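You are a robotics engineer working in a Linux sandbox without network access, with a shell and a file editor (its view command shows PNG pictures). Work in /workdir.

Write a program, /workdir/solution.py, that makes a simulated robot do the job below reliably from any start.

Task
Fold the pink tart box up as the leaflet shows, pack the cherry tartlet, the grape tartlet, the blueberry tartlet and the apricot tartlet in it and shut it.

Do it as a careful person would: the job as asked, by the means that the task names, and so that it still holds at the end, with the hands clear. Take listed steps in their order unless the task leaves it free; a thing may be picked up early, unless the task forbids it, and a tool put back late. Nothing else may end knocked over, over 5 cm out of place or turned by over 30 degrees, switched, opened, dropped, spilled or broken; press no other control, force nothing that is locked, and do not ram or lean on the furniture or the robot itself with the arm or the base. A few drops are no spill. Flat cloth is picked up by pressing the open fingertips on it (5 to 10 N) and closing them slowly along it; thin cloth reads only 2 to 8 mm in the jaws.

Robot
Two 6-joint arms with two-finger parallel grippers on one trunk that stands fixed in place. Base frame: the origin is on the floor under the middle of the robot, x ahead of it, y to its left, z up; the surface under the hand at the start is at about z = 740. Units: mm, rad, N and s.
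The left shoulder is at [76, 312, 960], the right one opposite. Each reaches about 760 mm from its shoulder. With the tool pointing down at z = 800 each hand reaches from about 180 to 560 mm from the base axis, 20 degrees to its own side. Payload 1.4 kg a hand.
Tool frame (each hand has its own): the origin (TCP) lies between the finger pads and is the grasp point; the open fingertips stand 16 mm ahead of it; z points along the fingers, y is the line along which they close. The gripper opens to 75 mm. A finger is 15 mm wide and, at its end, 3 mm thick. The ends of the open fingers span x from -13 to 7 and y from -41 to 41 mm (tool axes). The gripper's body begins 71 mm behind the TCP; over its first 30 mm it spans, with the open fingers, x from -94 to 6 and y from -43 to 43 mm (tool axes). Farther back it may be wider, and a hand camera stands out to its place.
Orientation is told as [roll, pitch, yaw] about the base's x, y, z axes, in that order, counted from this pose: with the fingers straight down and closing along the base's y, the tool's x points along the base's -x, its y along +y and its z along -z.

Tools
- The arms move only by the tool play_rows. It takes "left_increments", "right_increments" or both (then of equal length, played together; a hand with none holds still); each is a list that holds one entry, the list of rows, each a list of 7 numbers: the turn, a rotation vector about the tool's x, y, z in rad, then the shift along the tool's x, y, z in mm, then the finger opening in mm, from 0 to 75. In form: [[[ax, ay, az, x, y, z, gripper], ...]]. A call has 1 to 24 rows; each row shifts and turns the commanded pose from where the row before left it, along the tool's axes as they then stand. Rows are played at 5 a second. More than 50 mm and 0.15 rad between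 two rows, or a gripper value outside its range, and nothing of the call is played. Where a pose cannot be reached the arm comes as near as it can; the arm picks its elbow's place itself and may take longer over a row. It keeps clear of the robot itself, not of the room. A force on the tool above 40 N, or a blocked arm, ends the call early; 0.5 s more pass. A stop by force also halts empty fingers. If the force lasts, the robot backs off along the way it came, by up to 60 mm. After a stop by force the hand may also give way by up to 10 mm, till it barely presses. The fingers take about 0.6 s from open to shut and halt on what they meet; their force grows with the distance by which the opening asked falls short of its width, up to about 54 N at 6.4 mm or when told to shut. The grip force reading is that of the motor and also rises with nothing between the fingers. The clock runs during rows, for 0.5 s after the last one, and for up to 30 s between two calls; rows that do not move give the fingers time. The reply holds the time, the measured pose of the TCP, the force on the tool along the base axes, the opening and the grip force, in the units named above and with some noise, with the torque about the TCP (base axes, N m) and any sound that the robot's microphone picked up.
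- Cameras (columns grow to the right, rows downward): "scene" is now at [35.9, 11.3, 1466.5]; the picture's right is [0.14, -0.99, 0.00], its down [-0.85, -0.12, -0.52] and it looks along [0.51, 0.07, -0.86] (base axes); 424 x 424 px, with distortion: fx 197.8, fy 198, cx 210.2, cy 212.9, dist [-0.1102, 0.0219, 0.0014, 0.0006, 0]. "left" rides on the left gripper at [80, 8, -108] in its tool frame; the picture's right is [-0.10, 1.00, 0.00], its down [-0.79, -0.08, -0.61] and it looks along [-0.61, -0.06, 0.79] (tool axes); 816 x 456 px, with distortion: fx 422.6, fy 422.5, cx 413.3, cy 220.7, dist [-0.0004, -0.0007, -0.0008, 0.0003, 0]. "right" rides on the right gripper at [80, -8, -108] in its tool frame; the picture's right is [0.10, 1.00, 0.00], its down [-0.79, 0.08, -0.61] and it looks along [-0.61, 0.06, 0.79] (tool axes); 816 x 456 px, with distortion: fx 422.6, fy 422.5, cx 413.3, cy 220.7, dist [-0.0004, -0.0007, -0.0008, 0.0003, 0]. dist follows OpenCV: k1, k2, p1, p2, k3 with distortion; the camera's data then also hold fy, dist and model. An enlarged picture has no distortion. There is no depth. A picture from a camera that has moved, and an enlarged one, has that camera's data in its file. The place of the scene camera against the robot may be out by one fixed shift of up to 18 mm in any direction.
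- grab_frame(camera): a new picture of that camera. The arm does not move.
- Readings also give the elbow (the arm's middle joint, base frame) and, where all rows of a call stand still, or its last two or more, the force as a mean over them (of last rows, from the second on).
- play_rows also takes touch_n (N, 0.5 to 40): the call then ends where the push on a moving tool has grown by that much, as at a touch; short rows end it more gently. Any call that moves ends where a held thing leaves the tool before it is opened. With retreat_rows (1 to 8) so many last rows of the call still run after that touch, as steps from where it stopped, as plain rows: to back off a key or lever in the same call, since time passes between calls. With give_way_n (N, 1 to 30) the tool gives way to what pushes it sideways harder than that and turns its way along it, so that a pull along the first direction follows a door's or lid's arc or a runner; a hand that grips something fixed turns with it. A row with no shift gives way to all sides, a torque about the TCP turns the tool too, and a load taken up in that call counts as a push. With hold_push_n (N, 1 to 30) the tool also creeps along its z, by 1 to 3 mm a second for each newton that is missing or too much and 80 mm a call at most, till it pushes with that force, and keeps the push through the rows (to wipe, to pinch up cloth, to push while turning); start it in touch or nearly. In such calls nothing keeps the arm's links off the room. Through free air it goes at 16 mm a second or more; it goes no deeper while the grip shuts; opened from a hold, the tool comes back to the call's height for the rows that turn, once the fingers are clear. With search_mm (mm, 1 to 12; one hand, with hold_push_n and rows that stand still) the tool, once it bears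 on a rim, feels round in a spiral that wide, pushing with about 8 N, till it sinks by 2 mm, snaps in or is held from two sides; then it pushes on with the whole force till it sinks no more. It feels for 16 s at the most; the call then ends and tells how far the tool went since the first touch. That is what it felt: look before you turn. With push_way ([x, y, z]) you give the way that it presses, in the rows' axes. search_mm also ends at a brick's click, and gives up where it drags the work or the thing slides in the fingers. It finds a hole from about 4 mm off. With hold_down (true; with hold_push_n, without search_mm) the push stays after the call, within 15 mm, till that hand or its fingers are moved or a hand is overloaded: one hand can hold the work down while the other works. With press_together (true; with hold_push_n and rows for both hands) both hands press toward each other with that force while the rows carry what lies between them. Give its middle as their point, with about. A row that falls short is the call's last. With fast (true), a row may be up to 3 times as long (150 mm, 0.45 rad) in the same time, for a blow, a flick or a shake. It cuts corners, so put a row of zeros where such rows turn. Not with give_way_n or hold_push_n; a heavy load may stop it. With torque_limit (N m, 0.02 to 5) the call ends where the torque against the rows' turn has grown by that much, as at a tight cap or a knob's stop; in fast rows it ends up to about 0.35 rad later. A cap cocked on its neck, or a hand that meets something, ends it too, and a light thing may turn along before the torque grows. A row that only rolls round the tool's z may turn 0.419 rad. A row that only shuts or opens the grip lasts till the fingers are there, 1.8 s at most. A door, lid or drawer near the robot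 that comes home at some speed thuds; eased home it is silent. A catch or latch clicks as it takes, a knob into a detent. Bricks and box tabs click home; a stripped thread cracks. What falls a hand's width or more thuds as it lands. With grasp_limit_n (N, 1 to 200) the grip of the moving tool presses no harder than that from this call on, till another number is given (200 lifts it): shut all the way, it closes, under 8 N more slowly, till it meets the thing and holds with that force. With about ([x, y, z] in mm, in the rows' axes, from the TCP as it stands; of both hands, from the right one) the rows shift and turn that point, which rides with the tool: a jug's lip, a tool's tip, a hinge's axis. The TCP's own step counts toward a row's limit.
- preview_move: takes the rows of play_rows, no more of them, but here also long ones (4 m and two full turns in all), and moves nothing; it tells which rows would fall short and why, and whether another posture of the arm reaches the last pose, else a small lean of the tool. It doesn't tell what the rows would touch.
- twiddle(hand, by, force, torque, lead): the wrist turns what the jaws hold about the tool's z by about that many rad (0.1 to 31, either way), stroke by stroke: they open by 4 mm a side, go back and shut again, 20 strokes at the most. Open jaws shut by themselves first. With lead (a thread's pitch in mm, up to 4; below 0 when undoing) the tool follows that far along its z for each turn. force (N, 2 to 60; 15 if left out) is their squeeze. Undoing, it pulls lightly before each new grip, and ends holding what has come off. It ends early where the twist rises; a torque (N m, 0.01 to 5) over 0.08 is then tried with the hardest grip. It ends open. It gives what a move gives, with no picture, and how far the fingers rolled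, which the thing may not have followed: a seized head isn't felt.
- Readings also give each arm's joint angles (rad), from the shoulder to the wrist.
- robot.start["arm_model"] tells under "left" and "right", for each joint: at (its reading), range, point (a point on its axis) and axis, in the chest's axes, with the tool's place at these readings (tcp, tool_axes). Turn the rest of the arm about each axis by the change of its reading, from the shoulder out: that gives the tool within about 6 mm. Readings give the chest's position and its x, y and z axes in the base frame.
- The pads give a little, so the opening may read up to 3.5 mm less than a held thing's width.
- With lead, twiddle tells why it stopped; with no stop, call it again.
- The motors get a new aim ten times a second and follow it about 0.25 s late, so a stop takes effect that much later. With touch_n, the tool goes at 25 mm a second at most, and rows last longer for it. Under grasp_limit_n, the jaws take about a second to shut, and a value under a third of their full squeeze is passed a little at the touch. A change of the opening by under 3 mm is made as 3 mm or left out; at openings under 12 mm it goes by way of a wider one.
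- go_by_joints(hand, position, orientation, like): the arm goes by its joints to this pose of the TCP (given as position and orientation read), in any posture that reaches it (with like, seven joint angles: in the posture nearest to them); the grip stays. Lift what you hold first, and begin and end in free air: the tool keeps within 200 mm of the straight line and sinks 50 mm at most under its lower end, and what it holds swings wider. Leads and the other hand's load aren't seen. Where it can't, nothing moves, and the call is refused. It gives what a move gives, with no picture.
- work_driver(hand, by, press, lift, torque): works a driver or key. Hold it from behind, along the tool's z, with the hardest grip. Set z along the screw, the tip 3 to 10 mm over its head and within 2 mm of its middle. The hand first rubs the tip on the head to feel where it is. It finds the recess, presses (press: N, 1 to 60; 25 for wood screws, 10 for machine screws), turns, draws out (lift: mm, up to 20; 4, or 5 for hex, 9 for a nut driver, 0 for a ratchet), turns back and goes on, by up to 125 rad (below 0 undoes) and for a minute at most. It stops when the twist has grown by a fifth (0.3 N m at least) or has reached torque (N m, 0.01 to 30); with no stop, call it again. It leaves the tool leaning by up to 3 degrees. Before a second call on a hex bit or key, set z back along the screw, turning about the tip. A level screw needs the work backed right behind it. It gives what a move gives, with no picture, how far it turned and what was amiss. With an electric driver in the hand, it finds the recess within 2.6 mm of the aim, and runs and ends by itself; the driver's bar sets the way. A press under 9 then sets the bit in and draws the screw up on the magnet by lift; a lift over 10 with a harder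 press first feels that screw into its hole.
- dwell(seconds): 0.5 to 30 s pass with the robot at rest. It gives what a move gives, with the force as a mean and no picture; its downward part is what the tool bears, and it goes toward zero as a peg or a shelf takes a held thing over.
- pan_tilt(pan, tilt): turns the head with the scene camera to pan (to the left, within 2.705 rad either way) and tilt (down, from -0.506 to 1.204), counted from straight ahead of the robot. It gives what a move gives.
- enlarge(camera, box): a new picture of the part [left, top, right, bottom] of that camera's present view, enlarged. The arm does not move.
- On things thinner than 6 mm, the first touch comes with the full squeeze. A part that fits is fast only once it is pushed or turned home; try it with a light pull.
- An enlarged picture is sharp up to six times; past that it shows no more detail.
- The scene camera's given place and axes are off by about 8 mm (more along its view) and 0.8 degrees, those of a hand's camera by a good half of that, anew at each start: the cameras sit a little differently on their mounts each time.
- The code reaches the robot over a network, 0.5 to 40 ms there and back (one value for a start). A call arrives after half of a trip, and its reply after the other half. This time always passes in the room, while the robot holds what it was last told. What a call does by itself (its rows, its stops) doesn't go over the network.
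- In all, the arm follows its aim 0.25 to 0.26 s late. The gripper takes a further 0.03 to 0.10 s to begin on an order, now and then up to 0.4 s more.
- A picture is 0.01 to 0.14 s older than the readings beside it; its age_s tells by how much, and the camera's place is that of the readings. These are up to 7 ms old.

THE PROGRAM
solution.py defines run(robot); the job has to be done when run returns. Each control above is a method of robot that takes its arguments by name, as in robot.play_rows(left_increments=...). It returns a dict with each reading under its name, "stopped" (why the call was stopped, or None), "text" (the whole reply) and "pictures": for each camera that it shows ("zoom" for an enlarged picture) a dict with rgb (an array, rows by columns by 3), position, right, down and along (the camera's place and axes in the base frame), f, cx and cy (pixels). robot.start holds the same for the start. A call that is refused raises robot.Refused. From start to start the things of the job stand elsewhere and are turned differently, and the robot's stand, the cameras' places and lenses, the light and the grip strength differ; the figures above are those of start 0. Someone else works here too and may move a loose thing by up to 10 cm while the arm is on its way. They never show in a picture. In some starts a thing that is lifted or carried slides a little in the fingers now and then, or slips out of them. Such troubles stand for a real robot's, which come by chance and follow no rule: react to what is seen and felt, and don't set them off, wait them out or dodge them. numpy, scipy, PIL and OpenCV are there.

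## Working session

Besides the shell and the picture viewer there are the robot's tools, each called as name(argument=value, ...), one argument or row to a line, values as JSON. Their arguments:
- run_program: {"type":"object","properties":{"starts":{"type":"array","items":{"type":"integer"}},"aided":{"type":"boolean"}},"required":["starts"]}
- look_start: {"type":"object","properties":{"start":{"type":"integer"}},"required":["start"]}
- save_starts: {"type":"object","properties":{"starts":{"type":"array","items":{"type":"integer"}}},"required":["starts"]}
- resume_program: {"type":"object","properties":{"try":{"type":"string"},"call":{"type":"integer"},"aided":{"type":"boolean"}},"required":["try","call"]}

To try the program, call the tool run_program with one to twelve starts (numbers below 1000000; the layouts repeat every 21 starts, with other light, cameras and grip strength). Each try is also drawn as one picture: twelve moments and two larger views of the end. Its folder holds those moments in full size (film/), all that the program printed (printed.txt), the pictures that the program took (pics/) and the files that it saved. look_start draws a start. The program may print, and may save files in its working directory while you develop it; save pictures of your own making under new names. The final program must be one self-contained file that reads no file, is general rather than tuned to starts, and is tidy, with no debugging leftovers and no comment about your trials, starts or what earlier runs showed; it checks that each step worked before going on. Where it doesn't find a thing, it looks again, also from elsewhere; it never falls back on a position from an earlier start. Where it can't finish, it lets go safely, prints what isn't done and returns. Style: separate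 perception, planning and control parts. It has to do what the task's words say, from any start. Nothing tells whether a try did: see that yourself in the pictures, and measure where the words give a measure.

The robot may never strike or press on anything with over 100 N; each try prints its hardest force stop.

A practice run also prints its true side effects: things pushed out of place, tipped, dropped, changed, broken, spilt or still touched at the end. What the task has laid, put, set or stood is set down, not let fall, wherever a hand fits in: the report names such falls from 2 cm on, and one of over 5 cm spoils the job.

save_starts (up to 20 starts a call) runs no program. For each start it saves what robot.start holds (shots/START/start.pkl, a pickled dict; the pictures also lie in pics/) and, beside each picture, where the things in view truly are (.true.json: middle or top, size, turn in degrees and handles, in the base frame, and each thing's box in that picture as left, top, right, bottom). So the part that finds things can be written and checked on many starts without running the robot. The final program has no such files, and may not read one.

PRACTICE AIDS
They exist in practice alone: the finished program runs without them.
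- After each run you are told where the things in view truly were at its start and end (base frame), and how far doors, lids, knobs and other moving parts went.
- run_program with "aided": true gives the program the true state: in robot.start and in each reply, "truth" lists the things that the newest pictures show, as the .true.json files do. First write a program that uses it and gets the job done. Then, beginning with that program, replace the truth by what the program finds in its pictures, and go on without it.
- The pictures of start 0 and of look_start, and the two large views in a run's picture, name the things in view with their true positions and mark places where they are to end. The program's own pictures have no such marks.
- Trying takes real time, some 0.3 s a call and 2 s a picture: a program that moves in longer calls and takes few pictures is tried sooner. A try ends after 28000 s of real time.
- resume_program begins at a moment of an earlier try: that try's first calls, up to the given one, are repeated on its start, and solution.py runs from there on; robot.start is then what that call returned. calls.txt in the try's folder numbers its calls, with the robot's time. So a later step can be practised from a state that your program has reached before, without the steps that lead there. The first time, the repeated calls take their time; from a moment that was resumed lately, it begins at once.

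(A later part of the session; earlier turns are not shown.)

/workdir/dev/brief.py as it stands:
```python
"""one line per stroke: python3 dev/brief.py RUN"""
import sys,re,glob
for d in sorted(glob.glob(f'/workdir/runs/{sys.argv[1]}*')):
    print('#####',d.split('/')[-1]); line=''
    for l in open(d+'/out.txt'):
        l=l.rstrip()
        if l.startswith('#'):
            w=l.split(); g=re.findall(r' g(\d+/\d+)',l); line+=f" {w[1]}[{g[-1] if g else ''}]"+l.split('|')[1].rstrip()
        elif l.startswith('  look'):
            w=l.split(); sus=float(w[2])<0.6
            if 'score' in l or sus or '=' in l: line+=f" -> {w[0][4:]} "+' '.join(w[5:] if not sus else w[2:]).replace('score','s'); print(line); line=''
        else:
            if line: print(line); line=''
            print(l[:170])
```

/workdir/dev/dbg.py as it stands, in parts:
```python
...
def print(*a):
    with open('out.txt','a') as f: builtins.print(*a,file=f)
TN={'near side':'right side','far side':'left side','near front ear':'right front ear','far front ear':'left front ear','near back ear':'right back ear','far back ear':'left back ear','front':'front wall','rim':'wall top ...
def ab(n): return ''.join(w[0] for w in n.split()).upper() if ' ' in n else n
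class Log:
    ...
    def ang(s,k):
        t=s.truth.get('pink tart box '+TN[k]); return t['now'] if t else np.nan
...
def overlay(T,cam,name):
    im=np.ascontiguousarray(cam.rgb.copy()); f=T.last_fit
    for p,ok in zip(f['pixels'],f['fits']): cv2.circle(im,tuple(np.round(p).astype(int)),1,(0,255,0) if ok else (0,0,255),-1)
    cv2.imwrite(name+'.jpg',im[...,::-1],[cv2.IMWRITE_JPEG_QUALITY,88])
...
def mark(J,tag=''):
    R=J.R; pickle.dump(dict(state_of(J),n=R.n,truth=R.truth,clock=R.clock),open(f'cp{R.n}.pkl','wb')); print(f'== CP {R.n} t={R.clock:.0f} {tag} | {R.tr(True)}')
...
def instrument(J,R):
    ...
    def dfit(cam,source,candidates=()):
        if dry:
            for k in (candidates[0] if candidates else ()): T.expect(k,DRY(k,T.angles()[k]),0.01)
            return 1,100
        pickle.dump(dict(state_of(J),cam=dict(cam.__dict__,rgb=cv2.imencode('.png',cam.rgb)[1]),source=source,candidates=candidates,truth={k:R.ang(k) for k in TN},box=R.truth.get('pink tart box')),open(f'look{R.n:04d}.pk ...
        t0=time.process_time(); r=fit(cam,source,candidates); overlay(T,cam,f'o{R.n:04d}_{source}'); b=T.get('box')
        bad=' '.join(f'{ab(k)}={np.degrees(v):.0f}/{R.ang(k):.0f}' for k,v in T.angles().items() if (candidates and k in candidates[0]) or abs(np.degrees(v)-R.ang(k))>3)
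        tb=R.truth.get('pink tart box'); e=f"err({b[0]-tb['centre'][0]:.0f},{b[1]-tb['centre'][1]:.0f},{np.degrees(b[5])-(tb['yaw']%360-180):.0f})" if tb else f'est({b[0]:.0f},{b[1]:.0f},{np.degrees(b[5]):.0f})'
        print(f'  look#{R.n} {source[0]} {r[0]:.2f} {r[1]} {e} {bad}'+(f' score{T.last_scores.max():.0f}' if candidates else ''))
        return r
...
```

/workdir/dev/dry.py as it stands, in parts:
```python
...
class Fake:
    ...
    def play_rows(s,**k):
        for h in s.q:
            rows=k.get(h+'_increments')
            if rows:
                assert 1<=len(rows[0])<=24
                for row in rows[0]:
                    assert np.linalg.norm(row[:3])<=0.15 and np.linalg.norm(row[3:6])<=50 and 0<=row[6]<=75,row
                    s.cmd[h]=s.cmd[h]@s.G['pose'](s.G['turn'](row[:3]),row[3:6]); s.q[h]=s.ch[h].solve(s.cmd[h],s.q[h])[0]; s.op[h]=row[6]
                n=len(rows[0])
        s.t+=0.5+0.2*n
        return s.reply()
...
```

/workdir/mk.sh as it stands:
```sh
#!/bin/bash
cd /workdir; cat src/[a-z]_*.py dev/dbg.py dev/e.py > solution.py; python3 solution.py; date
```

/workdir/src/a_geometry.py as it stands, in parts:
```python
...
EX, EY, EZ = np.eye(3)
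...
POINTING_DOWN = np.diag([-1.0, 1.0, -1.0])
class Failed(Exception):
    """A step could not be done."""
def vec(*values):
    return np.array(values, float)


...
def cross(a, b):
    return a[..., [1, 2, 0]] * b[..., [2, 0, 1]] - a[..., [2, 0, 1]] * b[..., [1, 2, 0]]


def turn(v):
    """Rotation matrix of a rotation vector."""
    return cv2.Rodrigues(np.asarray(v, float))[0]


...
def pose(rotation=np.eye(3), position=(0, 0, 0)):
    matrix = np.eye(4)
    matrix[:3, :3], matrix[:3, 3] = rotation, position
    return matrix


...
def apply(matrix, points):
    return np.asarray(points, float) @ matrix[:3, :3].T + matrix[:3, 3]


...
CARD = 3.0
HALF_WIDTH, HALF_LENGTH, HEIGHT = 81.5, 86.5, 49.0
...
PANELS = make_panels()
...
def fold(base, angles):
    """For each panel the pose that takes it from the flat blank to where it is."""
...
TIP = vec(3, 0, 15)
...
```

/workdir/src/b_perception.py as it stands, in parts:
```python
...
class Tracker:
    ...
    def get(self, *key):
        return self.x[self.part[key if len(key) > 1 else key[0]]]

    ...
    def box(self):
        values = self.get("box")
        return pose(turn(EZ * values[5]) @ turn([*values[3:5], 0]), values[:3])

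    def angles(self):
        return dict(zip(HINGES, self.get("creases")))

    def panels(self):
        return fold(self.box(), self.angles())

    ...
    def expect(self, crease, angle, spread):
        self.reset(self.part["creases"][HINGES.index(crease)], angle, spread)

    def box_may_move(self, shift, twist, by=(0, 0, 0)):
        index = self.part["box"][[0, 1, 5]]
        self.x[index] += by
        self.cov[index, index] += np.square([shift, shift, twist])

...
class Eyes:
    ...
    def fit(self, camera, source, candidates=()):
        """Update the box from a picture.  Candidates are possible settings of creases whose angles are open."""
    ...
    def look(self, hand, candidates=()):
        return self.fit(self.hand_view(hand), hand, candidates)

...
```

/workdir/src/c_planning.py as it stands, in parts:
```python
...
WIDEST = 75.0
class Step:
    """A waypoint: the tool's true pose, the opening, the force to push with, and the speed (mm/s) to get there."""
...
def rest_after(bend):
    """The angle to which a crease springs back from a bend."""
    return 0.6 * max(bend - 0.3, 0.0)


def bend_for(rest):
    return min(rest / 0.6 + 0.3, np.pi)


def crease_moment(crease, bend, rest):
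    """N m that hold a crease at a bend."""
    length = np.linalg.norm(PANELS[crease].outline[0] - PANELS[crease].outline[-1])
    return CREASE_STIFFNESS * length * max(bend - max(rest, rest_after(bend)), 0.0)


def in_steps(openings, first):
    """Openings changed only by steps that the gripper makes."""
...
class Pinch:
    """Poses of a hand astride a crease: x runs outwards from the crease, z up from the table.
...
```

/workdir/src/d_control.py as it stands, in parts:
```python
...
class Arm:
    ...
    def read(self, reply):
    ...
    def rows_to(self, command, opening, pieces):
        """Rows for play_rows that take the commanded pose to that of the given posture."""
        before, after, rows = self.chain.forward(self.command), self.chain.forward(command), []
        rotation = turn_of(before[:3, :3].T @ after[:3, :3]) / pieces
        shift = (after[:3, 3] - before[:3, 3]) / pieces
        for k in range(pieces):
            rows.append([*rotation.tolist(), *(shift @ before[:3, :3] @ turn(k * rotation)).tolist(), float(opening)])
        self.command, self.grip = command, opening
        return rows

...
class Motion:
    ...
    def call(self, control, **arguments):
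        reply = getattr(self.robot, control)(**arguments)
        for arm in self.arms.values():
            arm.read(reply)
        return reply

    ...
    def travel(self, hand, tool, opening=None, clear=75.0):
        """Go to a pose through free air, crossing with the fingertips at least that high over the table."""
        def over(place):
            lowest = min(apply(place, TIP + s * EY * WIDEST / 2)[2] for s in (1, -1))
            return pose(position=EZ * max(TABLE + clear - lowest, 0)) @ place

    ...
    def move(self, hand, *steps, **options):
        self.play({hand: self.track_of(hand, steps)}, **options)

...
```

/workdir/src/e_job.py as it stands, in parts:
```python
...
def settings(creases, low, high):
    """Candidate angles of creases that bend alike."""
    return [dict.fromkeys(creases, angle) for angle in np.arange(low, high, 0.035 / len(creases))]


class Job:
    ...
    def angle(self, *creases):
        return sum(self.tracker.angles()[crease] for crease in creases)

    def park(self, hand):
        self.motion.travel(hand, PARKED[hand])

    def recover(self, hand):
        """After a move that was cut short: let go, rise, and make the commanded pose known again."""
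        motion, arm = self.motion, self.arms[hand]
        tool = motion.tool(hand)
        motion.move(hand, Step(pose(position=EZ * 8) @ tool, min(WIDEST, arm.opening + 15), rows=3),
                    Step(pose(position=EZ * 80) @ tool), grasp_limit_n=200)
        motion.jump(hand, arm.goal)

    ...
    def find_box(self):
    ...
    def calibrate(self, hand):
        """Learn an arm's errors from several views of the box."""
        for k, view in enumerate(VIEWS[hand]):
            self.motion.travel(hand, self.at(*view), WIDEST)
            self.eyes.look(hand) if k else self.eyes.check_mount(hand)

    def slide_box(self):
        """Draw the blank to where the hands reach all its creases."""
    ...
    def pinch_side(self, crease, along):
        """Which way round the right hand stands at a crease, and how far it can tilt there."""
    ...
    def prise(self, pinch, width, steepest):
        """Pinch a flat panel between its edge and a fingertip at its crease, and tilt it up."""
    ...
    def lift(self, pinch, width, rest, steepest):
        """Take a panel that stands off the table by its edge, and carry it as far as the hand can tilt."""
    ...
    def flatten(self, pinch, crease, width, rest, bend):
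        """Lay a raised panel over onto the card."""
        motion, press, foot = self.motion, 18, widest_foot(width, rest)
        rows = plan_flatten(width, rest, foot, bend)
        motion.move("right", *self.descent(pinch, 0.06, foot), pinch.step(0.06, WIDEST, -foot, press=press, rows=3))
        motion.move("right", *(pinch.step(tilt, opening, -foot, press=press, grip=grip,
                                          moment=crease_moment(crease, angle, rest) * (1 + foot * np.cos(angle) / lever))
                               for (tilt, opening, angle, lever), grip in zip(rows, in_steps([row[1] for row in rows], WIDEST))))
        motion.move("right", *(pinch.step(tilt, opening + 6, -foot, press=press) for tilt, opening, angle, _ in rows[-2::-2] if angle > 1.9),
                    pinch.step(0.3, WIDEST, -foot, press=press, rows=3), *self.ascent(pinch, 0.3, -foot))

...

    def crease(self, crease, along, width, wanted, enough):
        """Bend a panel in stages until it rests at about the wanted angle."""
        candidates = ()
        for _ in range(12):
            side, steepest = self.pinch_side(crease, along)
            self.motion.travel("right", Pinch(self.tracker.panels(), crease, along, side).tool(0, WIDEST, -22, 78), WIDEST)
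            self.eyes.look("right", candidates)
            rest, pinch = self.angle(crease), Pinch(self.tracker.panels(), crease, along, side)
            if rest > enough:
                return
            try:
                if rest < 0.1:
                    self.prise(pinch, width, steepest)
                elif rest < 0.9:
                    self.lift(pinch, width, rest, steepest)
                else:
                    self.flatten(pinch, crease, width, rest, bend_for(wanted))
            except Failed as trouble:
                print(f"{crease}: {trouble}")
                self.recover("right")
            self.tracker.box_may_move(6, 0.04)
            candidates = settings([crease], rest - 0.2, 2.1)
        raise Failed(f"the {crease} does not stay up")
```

```bash
cd /workdir && cp -r src bak/src_029 && python3 - <<'E'
import re
p='src/c_planning.py'; s=open(p).read()
s+='''

def leaning(forwards, sideways=0.0, roll=0.0):
    """The hand's turn in box axes when it leans towards the front wall and towards the robot."""
    return turn(-EX * forwards) @ turn(-EY * sideways) @ turn(EZ * roll) @ POINTING_DOWN


def finger_points(opening, sides=(1, -1)):
    """Points along the edges of the fingers."""
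    z = np.arange(-62, 15.1, 1.0)
    back = np.interp(z, (-62, -35, 0, 12.3, 15), (-60, -42.2, -19.3, -8.7, -7))
    thick = np.interp(z, (-62, -10, 15), (27, 6.4, 2.2))
    return np.vstack([np.c_[x + 0 * z, side * (opening / 2 + y + 0 * z), z]
                      for side in sides for x in (6.5, back) for y in (0, thick)])


def touching(poses, name, spot, rotation, points, tip=TIP, gap=0.0):
    """The tool's pose with its tip over a spot of a panel's outer face, and the fingers that far from the face."""
    tool = pose(rotation, apply(poses[name], (*spot, 0)) - rotation @ tip)
    local = apply(np.linalg.inv(poses[name]) @ tool, points)
    depth = local[PANELS[name].outside(local) < 0, 2].max()
    return pose(position=-poses[name][:3, 2] * (depth + gap)) @ tool


def plan_ear(box, angles, ear, rotation, bend):
    """Steps that bring the shut fingers down outside an ear, push it round and let it spring back.

    rotation gives the hand's turn in box axes for an angle of the ear.
    """
    panel, rest, radius = PANELS[ear], angles[ear], 40.0
    spot = np.sign(panel.middle) * (108, 83.5 + radius)

    def step(angle, gap=0.0, pushing=False):
        poses = fold(box, {**angles, ear: angle})
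        tool = touching(poses, ear, spot, box[:3, :3] @ rotation(angle), finger_points(0), gap=gap)
        force = crease_moment(ear, angle, rest) * 1000 / radius if pushing else 0.0
        return Step(tool, 0, force * poses[ear][:3, 2], speed=70)

    first, back = step(rest, 10), max(rest, rest_after(bend))
    last = step(back, 5)
    return [Step(pose(position=EZ * 45) @ first.tool, 0), first,
            *(step(angle, pushing=True) for angle in np.linspace(rest, bend, 12)), Step(**vars_of(step(bend, pushing=True)), rows=5),
            *(step(angle) for angle in np.linspace(bend, back, 5)[1:-1]), last, Step(pose(position=EZ * 45) @ last.tool)]


def vars_of(step):
    return dict(tool=step.tool, opening=step.opening, push=step.push[:3])


def plan_roll(box, angles):
    """Steps that raise the front wall and roll the inner wall over.

    One finger carries the inner wall round; the other comes to bear on the front wall from outside.
    """
    lever, front, doubled = 30.0, angles["front"], angles["rim"] + angles["inner"]
    rising = [(np.interp(k, (0, 8), (front, np.pi / 2)), np.interp(k, (0, 8), (doubled, max(doubled, 1.2))), k / 8) for k in range(9)]
    rolling = [(np.pi / 2, bend, 1.0) for bend in np.linspace(rising[-1][1], np.pi, 12)[1:]]
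    steps = []
    for wall, bend, share in rising + rolling:
        poses = fold(np.eye(4), {"front": wall, "rim": bend / 2, "inner": bend / 2})
        tilt = 0.5 + 0.25 * share
        for _ in range(3):
            rotation = leaning(tilt, 0.4 * min(1.0, 1.5 * share))
            tip = apply(touching(poses, "inner", (0, 142.5 + lever), rotation, finger_points(0, [-1])), TIP)
            span = HALF_LENGTH + CARD / 2 - tip[1]
            if share == 1:
                tilt = np.clip(np.arctan2(tip[2] - 36, span), 0, 0.75)
        opening = span / np.cos(tilt) if share == 1 else 46 * share
        tip[2] = max(tip[2], 3)
        inward = crease_moment("inner", bend / 2, doubled / 2) * 1000 / lever * poses["inner"][:3, 2]
        lacking = crease_moment("front", wall, front) * 1000 - cross(tip - PANELS["front"].pivot, inward)[0]
        outer = -EY * max(lacking, 0) / 38 * (share == 1)
        finger = TIP - EY * opening / 2
        steps.append(Step(box @ pose(rotation, tip - rotation @ finger), opening, box[:3, :3] @ (inward + outer), 45, 1, finger))
    for step, opening in zip(steps, in_steps([step.opening for step in steps], 0)):
        step.opening = opening
    return steps
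'''
open(p,'w').write(s)
p='src/e_job.py'; s=open(p).read()
s=s.replace('''        motion.move("right", pinch.step(0.3''','''        motion.move("right", pinch.step(0.3''')
s=s.replace('''in_steps([row[1] for row in rows], WIDEST))))
''','''in_steps([row[1] for row in rows], WIDEST))))
        motion.call("dwell", seconds=5)
''')
s=s[:s.index('    def crease(')]+'''    def crease(self, creases, along, width, wanted, enough):
        """Bend a panel in stages until it rests at about the wanted angle."""
        candidates, crease = (), creases[0]
        for _ in range(12):
            side, steepest = self.pinch_side(crease, along)
            self.motion.travel("right", Pinch(self.tracker.panels(), crease, along, side).tool(0, WIDEST, -22, 78), WIDEST)
            self.eyes.look("right", candidates)
            rest, pinch = self.angle(*creases), Pinch(self.tracker.panels(), crease, along, side)
            if rest > enough:
                return
            try:
                if rest < 0.1:
                    self.prise(pinch, width, steepest)
                elif rest < 0.9:
                    self.lift(pinch, width, rest, steepest)
                else:
                    self.flatten(pinch, crease, width, rest, bend_for(wanted))
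            except Failed as trouble:
                print(f"{crease}: {trouble}")
                self.recover("right")
            self.tracker.box_may_move(6, 0.04)
            candidates = settings(creases, rest / len(creases) - 0.2, 2.1 / len(creases))
        raise Failed(f"the {crease} does not stay up")

    # ---- folding with both hands ----

    def placed(self, place, rotation, point=TIP):
        return self.tracker.box() @ pose(rotation, np.asarray(place, float) - rotation @ point)

    def hold_base(self):
        """Press the base onto the table with the right hand."""
        above, down = (self.placed((0, -35, z), leaning(-0.35)) for z in (16, 3))
        self.motion.travel("right", above, 0)
        self.motion.move("right", Step(down, speed=30), Step(down, push=-22 * EZ, rows=4))

    def let_go_of_base(self):
        tool = self.motion.tool("right")
        self.motion.move("right", Step(pose(position=EZ * 3) @ tool, rows=3), Step(pose(position=EZ * 75) @ tool))

    def turn_ear(self, hand, ear, rotation):
        candidates = ()
        for _ in range(4):
            self.motion.travel(hand, plan_ear(self.tracker.box(), self.tracker.angles(), ear, rotation, 2.6)[0].tool, 0)
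            self.eyes.look(hand, candidates)
            if self.angle(ear) > 1.05:
                return
            self.motion.move(hand, *plan_ear(self.tracker.box(), self.tracker.angles(), ear, rotation, 2.6))
            self.tracker.box_may_move(2, 0.02)
            candidates = settings([ear], self.angle(ear) - 0.2, 1.9)
        raise Failed(f"the {ear} does not stay in")

    def roll_front(self):
        motion = self.motion
        steps = plan_roll(self.tracker.box(), self.tracker.angles())
        outside = pose(position=self.tracker.box()[:3, :3] @ vec(0, 24, 0)) @ steps[0].tool
        motion.travel("left", pose(position=EZ * 50) @ outside, 0)
        self.eyes.look("left")
        steps = plan_roll(self.tracker.box(), self.tracker.angles())
        outside = pose(position=self.tracker.box()[:3, :3] @ vec(0, 24, 0)) @ steps[0].tool
        motion.move("left", Step(outside, speed=50))
        for k in range(0, len(steps), 3):
            motion.move("left", *steps[k:k + 3])
'''
open(p,'w').write(s)

p='dev/dbg.py'; s=open(p).read()
s=s.replace("""        t0=time.process_time(); r=fit(cam,source,candidates);""","""        if AID and R.truth:
            for k in TN:
                if np.isfinite(R.ang(k)) and abs(np.degrees(T.angles()[k])-R.ang(k))>1.5: T.expect(k,np.radians(R.ang(k)),0.015)
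            tb=R.truth['pink tart box']; now=vec(*tb['centre'][:2],np.radians(tb['yaw']%360-180)); off=getattr(J,'gauge',None); idx=T.part['box'][[0,1,5]]
            if off is not None and np.abs(now+off-T.x[idx]).dot([1,1,100])>6: T.x[idx]=now+off
            r=fit(cam,source,()); J.gauge=T.x[idx]-now
        else: r=fit(cam,source,candidates)
        if 1:
           """).replace("            overlay(T,cam,f'o{R.n:04d}_{source}'); b=T.get('box')","            overlay(T,cam,f'o{R.n:04d}_{source}'); b=T.get('box')")
s=s.replace("(f' score{T.last_scores.max():.0f}' if candidates else '')","(' score' if candidates else '')")
s=s.replace("def ab(n)","AID=True\ndef ab(n)")
open(p,'w').write(s)
E
grep -n "if 1:" -A2 dev/dbg.py
cat > dev/e.py <<'E'
def sides(J):
    for s in ('near','far'): J.crease([s+' side'],0,48.8,1.55,1.25)
def inner(J): J.crease(['rim','inner'],0,54.3,1,0.4)
def ears(J):
    J.R.verbose=True
    J.hold_base()
    J.turn_ear('left','near front ear',lambda a: leaning(0.45,0.3))
    J.turn_ear('left','far front ear',lambda a: leaning(0.6,0.3))
def roll(J):
    J.R.verbose=True
    J.roll_front()
def prep(J):
    J.find_box(); J.calibrate('right')
    if type(J.R.r).__name__=='Fake': J.tracker.x[J.tracker.part['box'][:2]]=[400,-195]
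    J.slide_box(); J.park('right'); J.calibrate('left'); J.park('left')
STAGES=[prep,sides,inner,ears,roll]
def exp(J,n):
    for k in range(getattr(J,'stage',0),len(STAGES)):
        STAGES[k](J); J.stage=k+1; mark(J,STAGES[k].__name__)
E
./mk.sh; python3 dev/dry.py 3; tail -22 tmp/dry/out.txt
```

```text
89:        if 1:
90-            overlay(T,cam,f'o{R.n:04d}_{source}'); b=T.get('box')
91-        bad=' '.join(f'{ab(k)}={np.degrees(v):.0f}/{R.ang(k):.0f}' for k,v in T.angles().items() if (candidates and k in candidates[0]) or abs(np.degrees(v)-R.ang(k))>3)
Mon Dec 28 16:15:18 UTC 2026
== CP 25 t=43 prep | (410,-191,2)y0 
END 29 52.8 (410,-191,2)y0 Traceback (most recent call last):
  File "/workdir/dev/dry.py", line 41, in <module>
    try: G['run'](F); print(n,'ok',round(F.t),'s')
         ~~~~~~~~^^^
  File "/workdir/solution.py", line 1384, in run
    try: exp(J,resumed(J))
         ~~~^^^^^^^^^^^^^^
  File "/workdir/solution.py", line 1407, in exp
    STAGES[k](J); J.stage=k+1; mark(J,STAGES[k].__name__)
    ~~~~~~~~~^^^
  File "/workdir/solution.py", line 1390, in sides
    for s in ('near','far'): J.crease([s+' side'],0,48.8,1.55,1.25)
                             ~~~~~~~~^^^^^^^^^^^^^^^^^^^^^^^^^^^^^^
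  File "/workdir/solution.py", line 1234, in crease
    self.prise(pinch, width, steepest)
    ~~~~~~~~~~^^^^^^^^^^^^^^^^^^^^^^^^
  File "/workdir/solution.py", line 1183, in prise
    motion.move("right", pinch.step(top, opening, x, 5, press, grip=opening - 12, rows=6))
    ~~~~~~~~~~~^^^^^^^^^^^^^^^^^^^^^^^^^^^^^^^^^^^^^^^^^^^^^^^^^^^^^^^^^^^^^^^^^^^^^^^^^^^
  File "/workdir/solution.py", line 1060, in move
    self.play({hand: self.track_of(hand, steps)}, **options)
    ~~~~~~~~~^^^^^^^^^^^^^^^^^^^^^^^^^^^^^^^^^^^^^^^^^^^^^^^
  File "/workdir/solution.py", line 1349, in dplay
    try: play(tracks,free,**k)
         ~~~~^^^^^^^^^^^^^^^^^
  File "/workdir/solution.py", line 1048, in play
    reply = self.call("play_rows", **{f"{hand}_increments": [rows[hand][first:first + 24]] for hand in rows}, **options)
  File "/workdir/solution.py", line 954, in call
    reply = getattr(self.robot, control)(**arguments)
  File "/workdir/solution.py", line 1301, in g
    r=f(**k); s.take(r); s.n+=1
  File "/workdir/dev/dry.py", line 27, in play_rows
    assert np.linalg.norm(row[:3])<=0.15 and np.linalg.norm(row[3:6])<=50 and 0<=row[6]<=75,row
           ^^^^^^^^^^^^^^^^^^^^^^^^^^^^^^^^^^^^^^^^^^^^^^^^^^^^^^^^^^^^^^^^^^^^^^^^^^^^^^^^
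AssertionError: [0.11848607513288371, 0.035101810407760906, -0.007263576312475132, 5.501292895447844, 4.22399291367974, -0.06819005566370881, -12.0]
```

```bash
cd /workdir && sed -i 's/s.op\[h\]=row\[6\]/s.op[h]=max(row[6],40*(k.get("grasp_limit_n")==20))/' dev/dry.py && sed -i 's/\.tolist(), float(opening)\])/.tolist(), float(np.clip(opening, 0, WIDEST))])/' src/d_control.py && ./mk.sh; python3 dev/dry.py 3; tail -22 tmp/dry/out.txt
```

```text
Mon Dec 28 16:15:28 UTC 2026
3 ok 207 s
== CP 25 t=43 prep | (410,-191,2)y0 
== CP 62 t=112 sides | (410,-191,2)y0 
== CP 70 t=127 inner | (410,-191,2)y0 
#72 hold_base r[-18 -60 -48] e[-18 -25 -51] F[-1 1 -0] g0/0 | 
#76 turn_ear l[-37 95 89] e[6 -5 18] F[-0 1 0] g0/0 | 
#80 turn_ear l[-37 95 89] e[6 -5 18] F[-0 1 0] g0/0 | 
#84 turn_ear l[-37 95 89] e[6 -5 18] F[-0 1 0] g0/0 | 
#90 turn_ear l[49 98 91] e[6 -3 20] F[-0 1 0] g0/0 | 
#94 turn_ear l[49 98 91] e[6 -3 20] F[-0 1 0] g0/0 | 
#98 turn_ear l[49 98 91] e[6 -3 20] F[-0 1 0] g0/0 | 
== CP 100 t=191 ears | (410,-191,2)y0 
#103 roll_front l[-4 207 -4] e[-4 3 -7] F[-0 1 0] g0/0 | 
#104 roll_front l[4 149 63][4 159 56] e[4 -8 14] F[-0 1 0] g12/0 | 
#105 roll_front l[-0 99 93][0 121 75] e[0 -9 14] F[-0 1 0] g29/0 | 
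#106 roll_front l[-13 50 55][-14 83 26] e[-13 -6 -14] F[-0 1 0] g44/0 | 
#107 roll_front l[-15 60 25][-15 98 10] e[-15 9 -27] F[-0 1 0] g41/0 | 
#108 roll_front l[-10 52 16][-10 84 16] e[-10 -4 -20] F[-0 1 0] g31/0 | 
#109 roll_front l[3 55 34][4 76 33] e[4 -12 9] F[-0 1 0] g21/0 | 
#110 roll_front l[7 59 40][7 69 39] e[7 -19 19] F[-0 1 0] g10/0 | 
== CP 110 t=207 roll | (410,-191,2)y0 
END 110 207.30000000000004 (410,-191,2)y0 
```

run_program(
  starts=[3,12],
  aided=true,
)

```text
start 3: the program ran to its end; ended at 76 s after 41 calls; force stops 1, the hardest at 40 N; side effects: tart box right side is still touched; picture: runs/030_start3/film.png
truly, at the start (base frame, mm): pink tart box middle [410.0, -191.0, 742.0], turned 180.0 degrees; cherry tartlet middle [357.0, 312.0, 762.0], turned -152.0 degrees; pink tart box inside top [410.0, -193.0, 743.0], turned 180.0 degrees; grape tartlet middle [281.0, 271.0, 762.0], turned -129.0 degrees; blueberry tartlet middle [405.0, 224.0, 762.0], turned -106.0 degrees; apricot tartlet middle [329.0, 183.0, 762.0], turned -83.0 degrees; pink tart box right front ear middle [304.0, -79.0, 741.0], turned to 0.0 degrees (shut 90.0, open 0.0); pink tart box front wall middle [410.0, -80.0, 741.0], turned to 0.0 degrees (shut 90.0, open 0.0); pastry board middle [343.0, 248.0, 746.0], turned -152.0 degrees; pink tart box wall top middle [410.0, -52.0, 741.0], turned to -0.0 degrees (shut 90.0, open 0.0); pink tart box right side middle [304.0, -191.0, 742.0], turned to -0.0 degrees (shut 90.0, open 0.0); pink tart box inner wall middle [410.0, -25.0, 741.0], turned to -0.0 degrees (shut 90.0, open 0.0); pink tart box left front ear middle [516.0, -79.0, 741.0], turned to 0.0 degrees (shut 90.0, open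 0.0); pink tart box right back ear middle [304.0, -302.0, 742.0], turned to -0.0 degrees (shut 90.0, open 0.0); pink tart box left side middle [516.0, -192.0, 742.0], turned to -0.0 degrees (shut 90.0, open 0.0); pink tart box back wall middle [410.0, -303.0, 742.0], turned to -0.0 degrees (shut 90.0, open 0.0)
truly, at the end (base frame, mm): pink tart box middle [418.0, -192.0, 741.0], turned 180.0 degrees; cherry tartlet middle [357.0, 312.0, 762.0], turned -152.0 degrees; pink tart box inside top [418.0, -194.0, 743.0], turned 180.0 degrees; grape tartlet middle [281.0, 271.0, 762.0], turned -129.0 degrees; blueberry tartlet middle [405.0, 224.0, 762.0], turned -106.0 degrees; apricot tartlet middle [329.0, 183.0, 762.0], turned -83.0 degrees; pink tart box right side middle [322.0, -192.0, 761.0], turned to 53.1 degrees (shut 90.0, open 0.0); pink tart box right back ear middle [321.0, -303.0, 761.0], turned to 0.0 degrees (shut 90.0, open 0.0); pink tart box right front ear middle [322.0, -80.0, 761.0], turned to 0.0 degrees (shut 90.0, open 0.0); pink tart box back wall middle [418.0, -304.0, 742.0], turned to 0.0 degrees (shut 90.0, open 0.0); pink tart box front wall middle [418.0, -81.0, 742.0], turned to 0.0 degrees (shut 90.0, open 0.0); pink tart box wall top middle [418.0, -53.0, 742.0], turned to -0.0 degrees (shut 90.0, open 0.0); pink tart box left side middle [524.0, -193.0, 742.0], turned to 0.0 degrees (shut 90.0, open 0.0); pink tart box inner wall middle [418.0, -26.0, 742.0], turned to -0.0 degrees (shut 90.0, open 0.0); pink tart box right lid wing middle [321.0, -413.0, 742.0], turned to 0.0 degrees (shut 90.0, open 0.0); pink tart box left back ear middle [524.0, -303.0, 742.0], turned to 0.0 degrees (shut 90.0, open 0.0)
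truly, parts that move: pink tart box right front ear turns from 90 (shut) to 0 (open) degrees: 0 at the start, 0 to 0 on the way, 0 at the end; pink tart box front wall turns from 90 (shut) to 0 (open) degrees: 0 at the start, 0 to 0.1 on the way, 0 at the end; pink tart box wall top turns from 90 (shut) to 0 (open) degrees: -0 at the start, -0 to -0 on the way, -0 at the end; pink tart box right side turns from 90 (shut) to 0 (open) degrees: -0 at the start, -0 to 53.1 on the way, 53.1 at the end; pink tart box inner wall turns from 90 (shut) to 0 (open) degrees: -0 at the start, -0 to -0 on the way, -0 at the end; pink tart box left front ear turns from 90 (shut) to 0 (open) degrees: 0 at the start, 0 to 0 on the way, 0 at the end; pink tart box right back ear turns from 90 (shut) to 0 (open) degrees: -0 at the start, -0 to -0 on the way, 0 at the end; pink tart box left side turns from 90 (shut) to 0 (open) degrees: -0 at the start, -0 to -0 on the way, 0 at the end

start 12: the program ran to its end; ended at 243 s after 122 calls; force stops 0; side effects: tart box is still touched; picture: runs/030_start12/film.png
truly, at the start (base frame, mm): pink tart box middle [510.0, -142.0, 742.0], turned 180.0 degrees; cherry tartlet middle [628.0, 162.0, 762.0], turned 96.0 degrees; pink tart box inside top [510.0, -143.0, 743.0], turned 180.0 degrees; grape tartlet middle [619.0, 248.0, 762.0], turned 119.0 degrees; blueberry tartlet middle [528.0, 151.0, 762.0], turned 142.0 degrees; apricot tartlet middle [519.0, 237.0, 762.0], turned 165.0 degrees; pink tart box right side middle [404.0, -141.0, 742.0], turned to -0.0 degrees (shut 90.0, open 0.0); pink tart box right front ear middle [404.0, -29.0, 741.0], turned to 0.0 degrees (shut 90.0, open 0.0); pink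 tart box right back ear middle [404.0, -252.0, 742.0], turned to -0.0 degrees (shut 90.0, open 0.0); pink tart box front wall middle [510.0, -30.0, 741.0], turned to 0.0 degrees (shut 90.0, open 0.0); pink tart box wall top middle [510.0, -2.0, 741.0], turned to -0.0 degrees (shut 90.0, open 0.0); pink tart box inner wall middle [510.0, 25.0, 741.0], turned to -0.0 degrees (shut 90.0, open 0.0); pink tart box back wall middle [510.0, -253.0, 742.0], turned to -0.0 degrees (shut 90.0, open 0.0); pink tart box right lid wing middle [414.0, -362.0, 741.0], turned to 0.0 degrees (shut 90.0, open 0.0); pink tart box left side middle [616.0, -142.0, 742.0], turned to -0.0 degrees (shut 90.0, open 0.0); pink tart box left front ear middle [616.0, -29.0, 741.0], turned to 0.0 degrees (shut 90.0, open 0.0)
truly, at the end (base frame, mm): pink tart box middle [379.0, -202.0, 741.0], turned -178.0 degrees; cherry tartlet middle [628.0, 162.0, 762.0], turned 96.0 degrees; pink tart box inside top [379.0, -204.0, 743.0], turned -178.0 degrees; grape tartlet middle [619.0, 248.0, 762.0], turned 119.0 degrees; blueberry tartlet middle [528.0, 151.0, 762.0], turned 142.0 degrees; apricot tartlet middle [519.0, 237.0, 762.0], turned 165.0 degrees; pink tart box right front ear middle [287.0, -93.0, 765.0], turned to -1.1 degrees (shut 90.0, open 0.0); pink tart box back wall middle [383.0, -313.0, 741.0], turned to 0.0 degrees (shut 90.0, open 0.0); pink tart box left side middle [472.0, -198.0, 763.0], turned to 62.5 degrees (shut 90.0, open 0.0); pink tart box right side middle [292.0, -206.0, 766.0], turned to 77.7 degrees (shut 90.0, open 0.0); pink tart box left back ear middle [477.0, -309.0, 763.0], turned to -1.2 degrees (shut 90.0, open 0.0); pink tart box right back ear middle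 [296.0, -316.0, 765.0], turned to -1.2 degrees (shut 90.0, open 0.0); pink tart box inner wall middle [372.0, -41.0, 760.0], turned to 10.0 degrees (shut 90.0, open 0.0); pink tart box wall top middle [373.0, -63.0, 743.0], turned to 28.2 degrees (shut 90.0, open 0.0); pink tart box front wall middle [374.0, -91.0, 742.0], turned to 0.3 degrees (shut 90.0, open 0.0); pink tart box lid middle [388.0, -419.0, 742.0], turned to -0.0 degrees (shut 90.0, open 0.0)
truly, parts that move: pink tart box right side turns from 90 (shut) to 0 (open) degrees: -0 at the start, -0 to 135.3 on the way, 77.7 at the end; pink tart box right front ear turns from 90 (shut) to 0 (open) degrees: 0 at the start, -2 to 0 on the way, -1.1 at the end; pink tart box right back ear turns from 90 (shut) to 0 (open) degrees: -0 at the start, -2 to 0.1 on the way, -1.2 at the end; pink tart box front wall turns from 90 (shut) to 0 (open) degrees: 0 at the start, -0.3 to 0.3 on the way, 0.3 at the end; pink tart box wall top turns from 90 (shut) to 0 (open) degrees: -0 at the start, -0 to 61.7 on the way, 28.2 at the end; pink tart box inner wall turns from 90 (shut) to 0 (open) degrees: -0 at the start, -0.8 to 28.9 on the way, 10 at the end; pink tart box back wall turns from 90 (shut) to 0 (open) degrees: -0 at the start, -0 to 0.1 on the way, 0 at the end; pink tart box right lid wing turns from 90 (shut) to 0 (open) degrees: 0 at the start, 0 to 0 on the way, 0 at the end
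```

```bash
cd /workdir && python3 dev/brief.py 030; tail -8 runs/030_start12/out.txt; tail -5 runs/030_start3/out.txt
```

```text
##### 030_start12
== CP 32 t=52 prep | (400,-183,2)y0
 prise[49/5] (400,-184,1)y0 NS=48 leave[75/0] (402,-184,1)y-1 NS=20 -> #41 NS=19/20 s
 lift[52/4] (405,-184,1)y-1 NS=77 leave[75/0] (409,-184,1)y-1 NS=36 -> #46 NS=35/36 s
 lift[39/0] NS=107 leave[75/0] (410,-184,2)y-1 NS=52 -> #51 NS=52/52 s
 flatten[23/4] NS=135 NFE=-2 NBE=-2 flatten[75/0] (410,-184,2)y-1 NS=79 -> #57 NS=79/79 s
 prise[40/0] (414,-184,1)y-1 FS=5 -> #66 FS=5/5 s
 prise[45/15] (411,-185,1)y-1 FS=41 leave[75/0] (411,-185,2)y-1 FS=15 -> #72 FS=15/15 s
 lift[51/2] (407,-186,1)y0 FS=69 leave[75/0] (398,-187,2)y0 FS=32 -> #77 FS=31/32 s
 lift[40/5] (397,-187,1)y0 FS=91 leave[75/0] (391,-188,2)y1 FS=45 -> #82 FS=45/45 s
 lift[31/0] (393,-188,1)y1 FS=120 leave[75/0] (387,-189,2)y2 FS=60 -> #87 FS=59/60 s
 flatten[25/4] (381,-189,1)y2 FS=134 flatten[75/0] (379,-188,2)y2 FS=78 FFE=-1 FBE=-1 -> #93 FS=78/78 s
== CP 93 t=180 sides | (379,-188,2)y2 NS=78 FS=78 NFE=-1 FFE=-1 NBE=-1 FBE=-1
 prise[46/0] (379,-188,2)y2 FS=75 rim=4 leave[75/0] (380,-196,2)y2 FS=66 -> #101 rim=4/4 inner=-0/-1 s
 prise[45/7] (380,-194,1)y2 rim=18 inner=24 leave[75/0] (379,-198,2)y2 FS=62 rim=4 inner=5 -> #107 rim=4/4 inner=5/5 s
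 lift[57/3] rim=40 inner=27 leave[75/0] (379,-201,2)y2 rim=14 inner=7 -> #112 0.59 46 err(5,-3,-0) rim=14/14 inner=7/7 s
 lift[51/2] rim=62 inner=29 leave[75/0] (379,-202,2)y2 rim=28 inner=10 -> #117 0.58 44 err(4,-3,0) rim=27/28 inner=9/10 s
== CP 117 t=232 inner | (379,-202,2)y2 NS=78 FS=62 NFE=-1 FFE=-1 NBE=-1 FBE=-1 rim=28 inner=10
 hold_base[0/38] (379,-202,1)y2 -> #121 0.41 79 err(4,-3,0)
 turn_ear[0/41]
FAILED a move was cut short (row 3 (row 3: the arm would meet the robot's body; short by 4.0 mm and 0.0 rad)) ['exp:1407', 'ears:1395', 'turn_ear:1268', 'move:1060', 'dpl
END 122 242.8 (379,-202,1)y2 NS=78 FS=62 NFE=-1 NBE=-1 FBE=-1 rim=28 inner=10
##### 030_start3
== CP 25 t=43 prep | (410,-191,2)y0
 prise[40/0] (408,-192,2)y0 NS=3 leave[75/0] NS=4 -> #33 NS=4/4 s
 prise[49/8] (406,-192,2)y0 NS=5 prise[46/17] (407,-192,1)y0 NS=44 leave[75/0] (407,-192,2)y0 NS=16 -> #39 NS=16/16 s
 lift[43/3] (418,-192,1)y0 NS=53
near side: a move was cut short (stopped in row 9 (right hand): the force on the tool passed its limit at 40 N (the readings are from after the stop); the commanded pose 
FAILED the right arm cannot reach [ 325. -202.  857.] ['exp:1407', 'sides:1390', 'crease:1241', 'recover:1115', 'move:1060', 'track_of:1002']
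END 41 76.2 (418,-192,1)y0 NS=53
#115 leave r[5 125 72][5 200 74] e[5 4 3] F[-5 -3 1] g75/0 | (379,-202,2)y2 rim=28 inner=10 
  look#117 r 0.58 44 err(4,-3,0) rim=27/28 inner=9/10 score
== CP 117 t=232 inner | (379,-202,2)y2 NS=78 FS=62 NFE=-1 FFE=-1 NBE=-1 FBE=-1 rim=28 inner=10 
#119 hold_base r[-2 -39 3] e[-2 -4 -0] F[1 -2 25] g0/38 | (379,-202,1)y2 
  look#121 l 0.41 79 err(4,-3,0) 
#122 turn_ear l[-118 120 48] e[0 0 0] F[-0 1 2] g0/41 | 
FAILED a move was cut short (row 3 (row 3: the arm would meet the robot's body; short by 4.0 mm and 0.0 rad)) ['exp:1407', 'ears:1395', 'turn_ear:1268', 'move:1060', 'dplay:1349', 'play:1054']
END 122 242.8 (379,-202,1)y2 NS=78 FS=62 NFE=-1 NBE=-1 FBE=-1 rim=28 inner=10 
  look#39 r 0.79 86 err(-3,-5,0) NS=16/16 score
#41 lift r[-74 -3 11][-104 -3 42] e[0 0 0] F[2 1 2] g43/3 | (418,-192,1)y0 NS=53 
near side: a move was cut short (stopped in row 9 (right hand): the force on the tool passed its limit at 40 N (the readings are from after the stop); the commanded pose is now the measured one)
FAILED the right arm cannot reach [ 325. -202.  857.] ['exp:1407', 'sides:1390', 'crease:1241', 'recover:1115', 'move:1060', 'track_of:1002']
END 41 76.2 (418,-192,1)y0 NS=53 
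```

View /workdir/runs/030_start12/film.png

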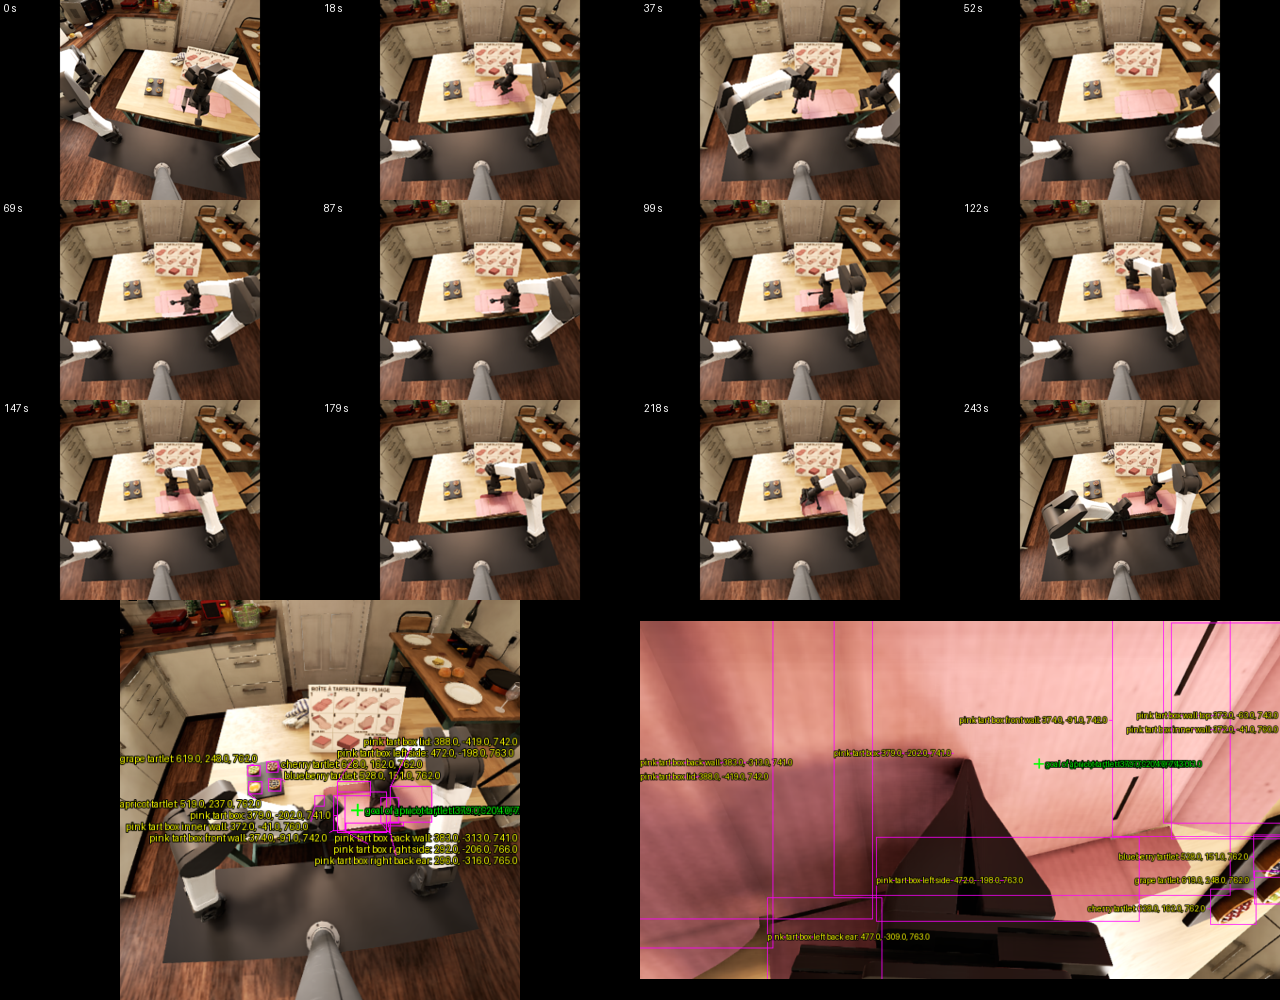

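```bash
cd /workdir && grep -hE "^#[0-9]+ (lift|prise|flatten)" runs/030*/out.txt runs/029_start8/out.txt runs/028*/out.txt | grep -vE "g7[45]/" | cut -c1-130 | head -70
```

```text
#38 prise r[-76 -3 6][-114 -3 37] e[2 -3 -2] F[-2 -1 20] g49/5 | (400,-184,1)y0 NS=48 
#43 lift r[-60 -3 6][-99 -3 41] e[1 -3 2] F[0 -0 20] g52/4 | (405,-184,1)y-1 NS=77 
#48 lift r[-53 -3 6][-83 -3 32] e[1 -3 2] F[-1 -1 20] g39/0 | NS=107 
#53 flatten r[-47 -2 6][-67 -2 17] e[-6 -2 3] F[2 -0 17] g23/4 | NS=135 NFE=-2 NBE=-2 
#63 prise r[78 2 2][110 2 26] e[-6 2 -8] F[3 0 14] g40/0 | (414,-184,1)y-1 FS=5 
#69 prise r[77 2 2][113 3 30] e[-6 2 -6] F[3 0 14] g45/15 | (411,-185,1)y-1 FS=41 
#74 lift r[62 2 3][101 2 36] e[-0 2 -3] F[5 0 9] g51/2 | (407,-186,1)y0 FS=69 
#79 lift r[61 2 5][91 1 31] e[3 2 -0] F[3 -1 13] g40/5 | (397,-187,1)y0 FS=91 
#84 lift r[49 2 2][72 2 22] e[-2 2 -4] F[-1 0 19] g31/0 | (393,-188,1)y1 FS=120 
#89 flatten r[38 1 3][61 1 14] e[1 1 -0] F[-3 1 20] g25/4 | (381,-189,1)y2 FS=134 
#98 prise r[6 137 4][3 174 32] e[5 -1 -6] F[-0 4 14] g46/0 | (379,-188,2)y2 FS=75 rim=4 
#104 prise r[5 144 6][4 179 34] e[5 2 -3] F[2 6 12] g45/7 | (380,-194,1)y2 rim=18 inner=24 
#109 lift r[2 122 4][2 165 42] e[2 -1 -1] F[1 1 19] g57/3 | rim=40 inner=27 
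#114 lift r[3 116 4][2 154 38] e[3 -5 -2] F[1 -1 19] g51/2 | rim=62 inner=29 
#30 prise r[-85 -2 5][-116 -2 30] e[4 -2 -4] F[-2 -0 19] g40/0 | (408,-192,2)y0 NS=3 
#35 prise r[-87 -5 3][-136 -4 1] e[-8 -5 0] F[2 1 14] g49/8 | (406,-192,2)y0 NS=5 
#36 prise r[-84 -3 5][-119 -3 33] e[4 -3 -2] F[-1 -1 20] g46/17 | (407,-192,1)y0 NS=44 
#41 lift r[-74 -3 11][-104 -3 42] e[0 0 0] F[2 1 2] g43/3 | (418,-192,1)y0 NS=53 
#27 prise r[-86 -3 5][-121 -3 33] e[2 -3 -1] F[-4 -2 20] g44/17 | (396,-200,1)y1 NS=42 
#32 lift r[-61 -3 5][-104 -2 40] e[0 -3 1] F[-2 -0 20] g56/4 | (397,-201,1)y1 NS=68 
#37 lift r[-58 -3 5][-94 -3 36] e[-2 -3 2] F[-2 -0 19] g47/2 | (399,-201,1)y1 NS=93 
#42 lift r[-51 -4 5][-82 -4 31] e[-2 -4 3] F[-3 -1 20] g41/0 | (398,-201,1)y1 NS=110 
#47 flatten r[-49 -2 5][-69 -2 16] e[-8 -2 2] F[2 -1 16] g23/4 | (398,-202,1)y1 NS=135 NFE=-2 NBE=-2 
#52 flatten r[-48 -3 5][-71 -3 14] e[-17 -3 2] F[1 -0 16] g25/3 | NS=137 NFE=-6 NBE=-6 
#57 flatten r[-43 -2 5][-70 -2 14] e[-17 -2 2] F[2 -1 16] g29/3 | (398,-202,1)y1 NS=137 NFE=-6 NBE=-6 
#62 flatten r[-43 -3 5][-71 -3 14] e[-17 -3 2] F[1 -1 17] g30/3 | (398,-202,1)y1 NS=137 NFE=-6 NBE=-6 
#67 flatten r[-42 -2 5][-70 -2 14] e[-16 -2 2] F[1 -0 18] g30/4 | NS=137 NFE=-7 NBE=-7 
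#72 flatten r[-44 -2 5][-71 -2 14] e[-18 -2 2] F[2 -0 17] g29/3 | (399,-203,1)y1 NS=137 NFE=-7 NBE=-7 
#77 flatten r[-43 -3 5][-71 -3 15] e[-17 -3 3] F[1 -1 17] g30/4 | (400,-204,1)y1 NS=138 NFE=-7 NBE=-7 
#82 flatten r[-42 -2 5][-70 -2 15] e[-16 -2 3] F[1 -1 18] g30/3 | NS=137 NFE=-6 NBE=-6 
#89 prise r[84 3 7][117 3 35] e[0 0 0] F[1 1 -0] g43/0 | (403,-204,1)y1 FS=16 
#95 lift r[61 3 3][99 3 36] e[-2 3 -3] F[3 -1 10] g50/2 | (394,-206,2)y2 FS=67 
#100 lift r[61 1 2][91 1 29] e[1 1 -4] F[1 0 15] g40/3 | (387,-207,1)y3 FS=96 
#105 flatten r[41 4 11][69 5 20] e[15 5 8] F[-1 1 22] g30/23 | (336,-213,1)y7 NS=80 FS=58 
#106 flatten r[34 6 5][72 7 17] e[0 0 0] F[-1 0 3] g39/4 | (332,-214,1)y7 FS=53 
#118 flatten r[32 -0 3][59 -0 11] e[6 -0 -0] F[-1 2 20] g28/0 | (335,-212,17)y7t11 FS=11 
```

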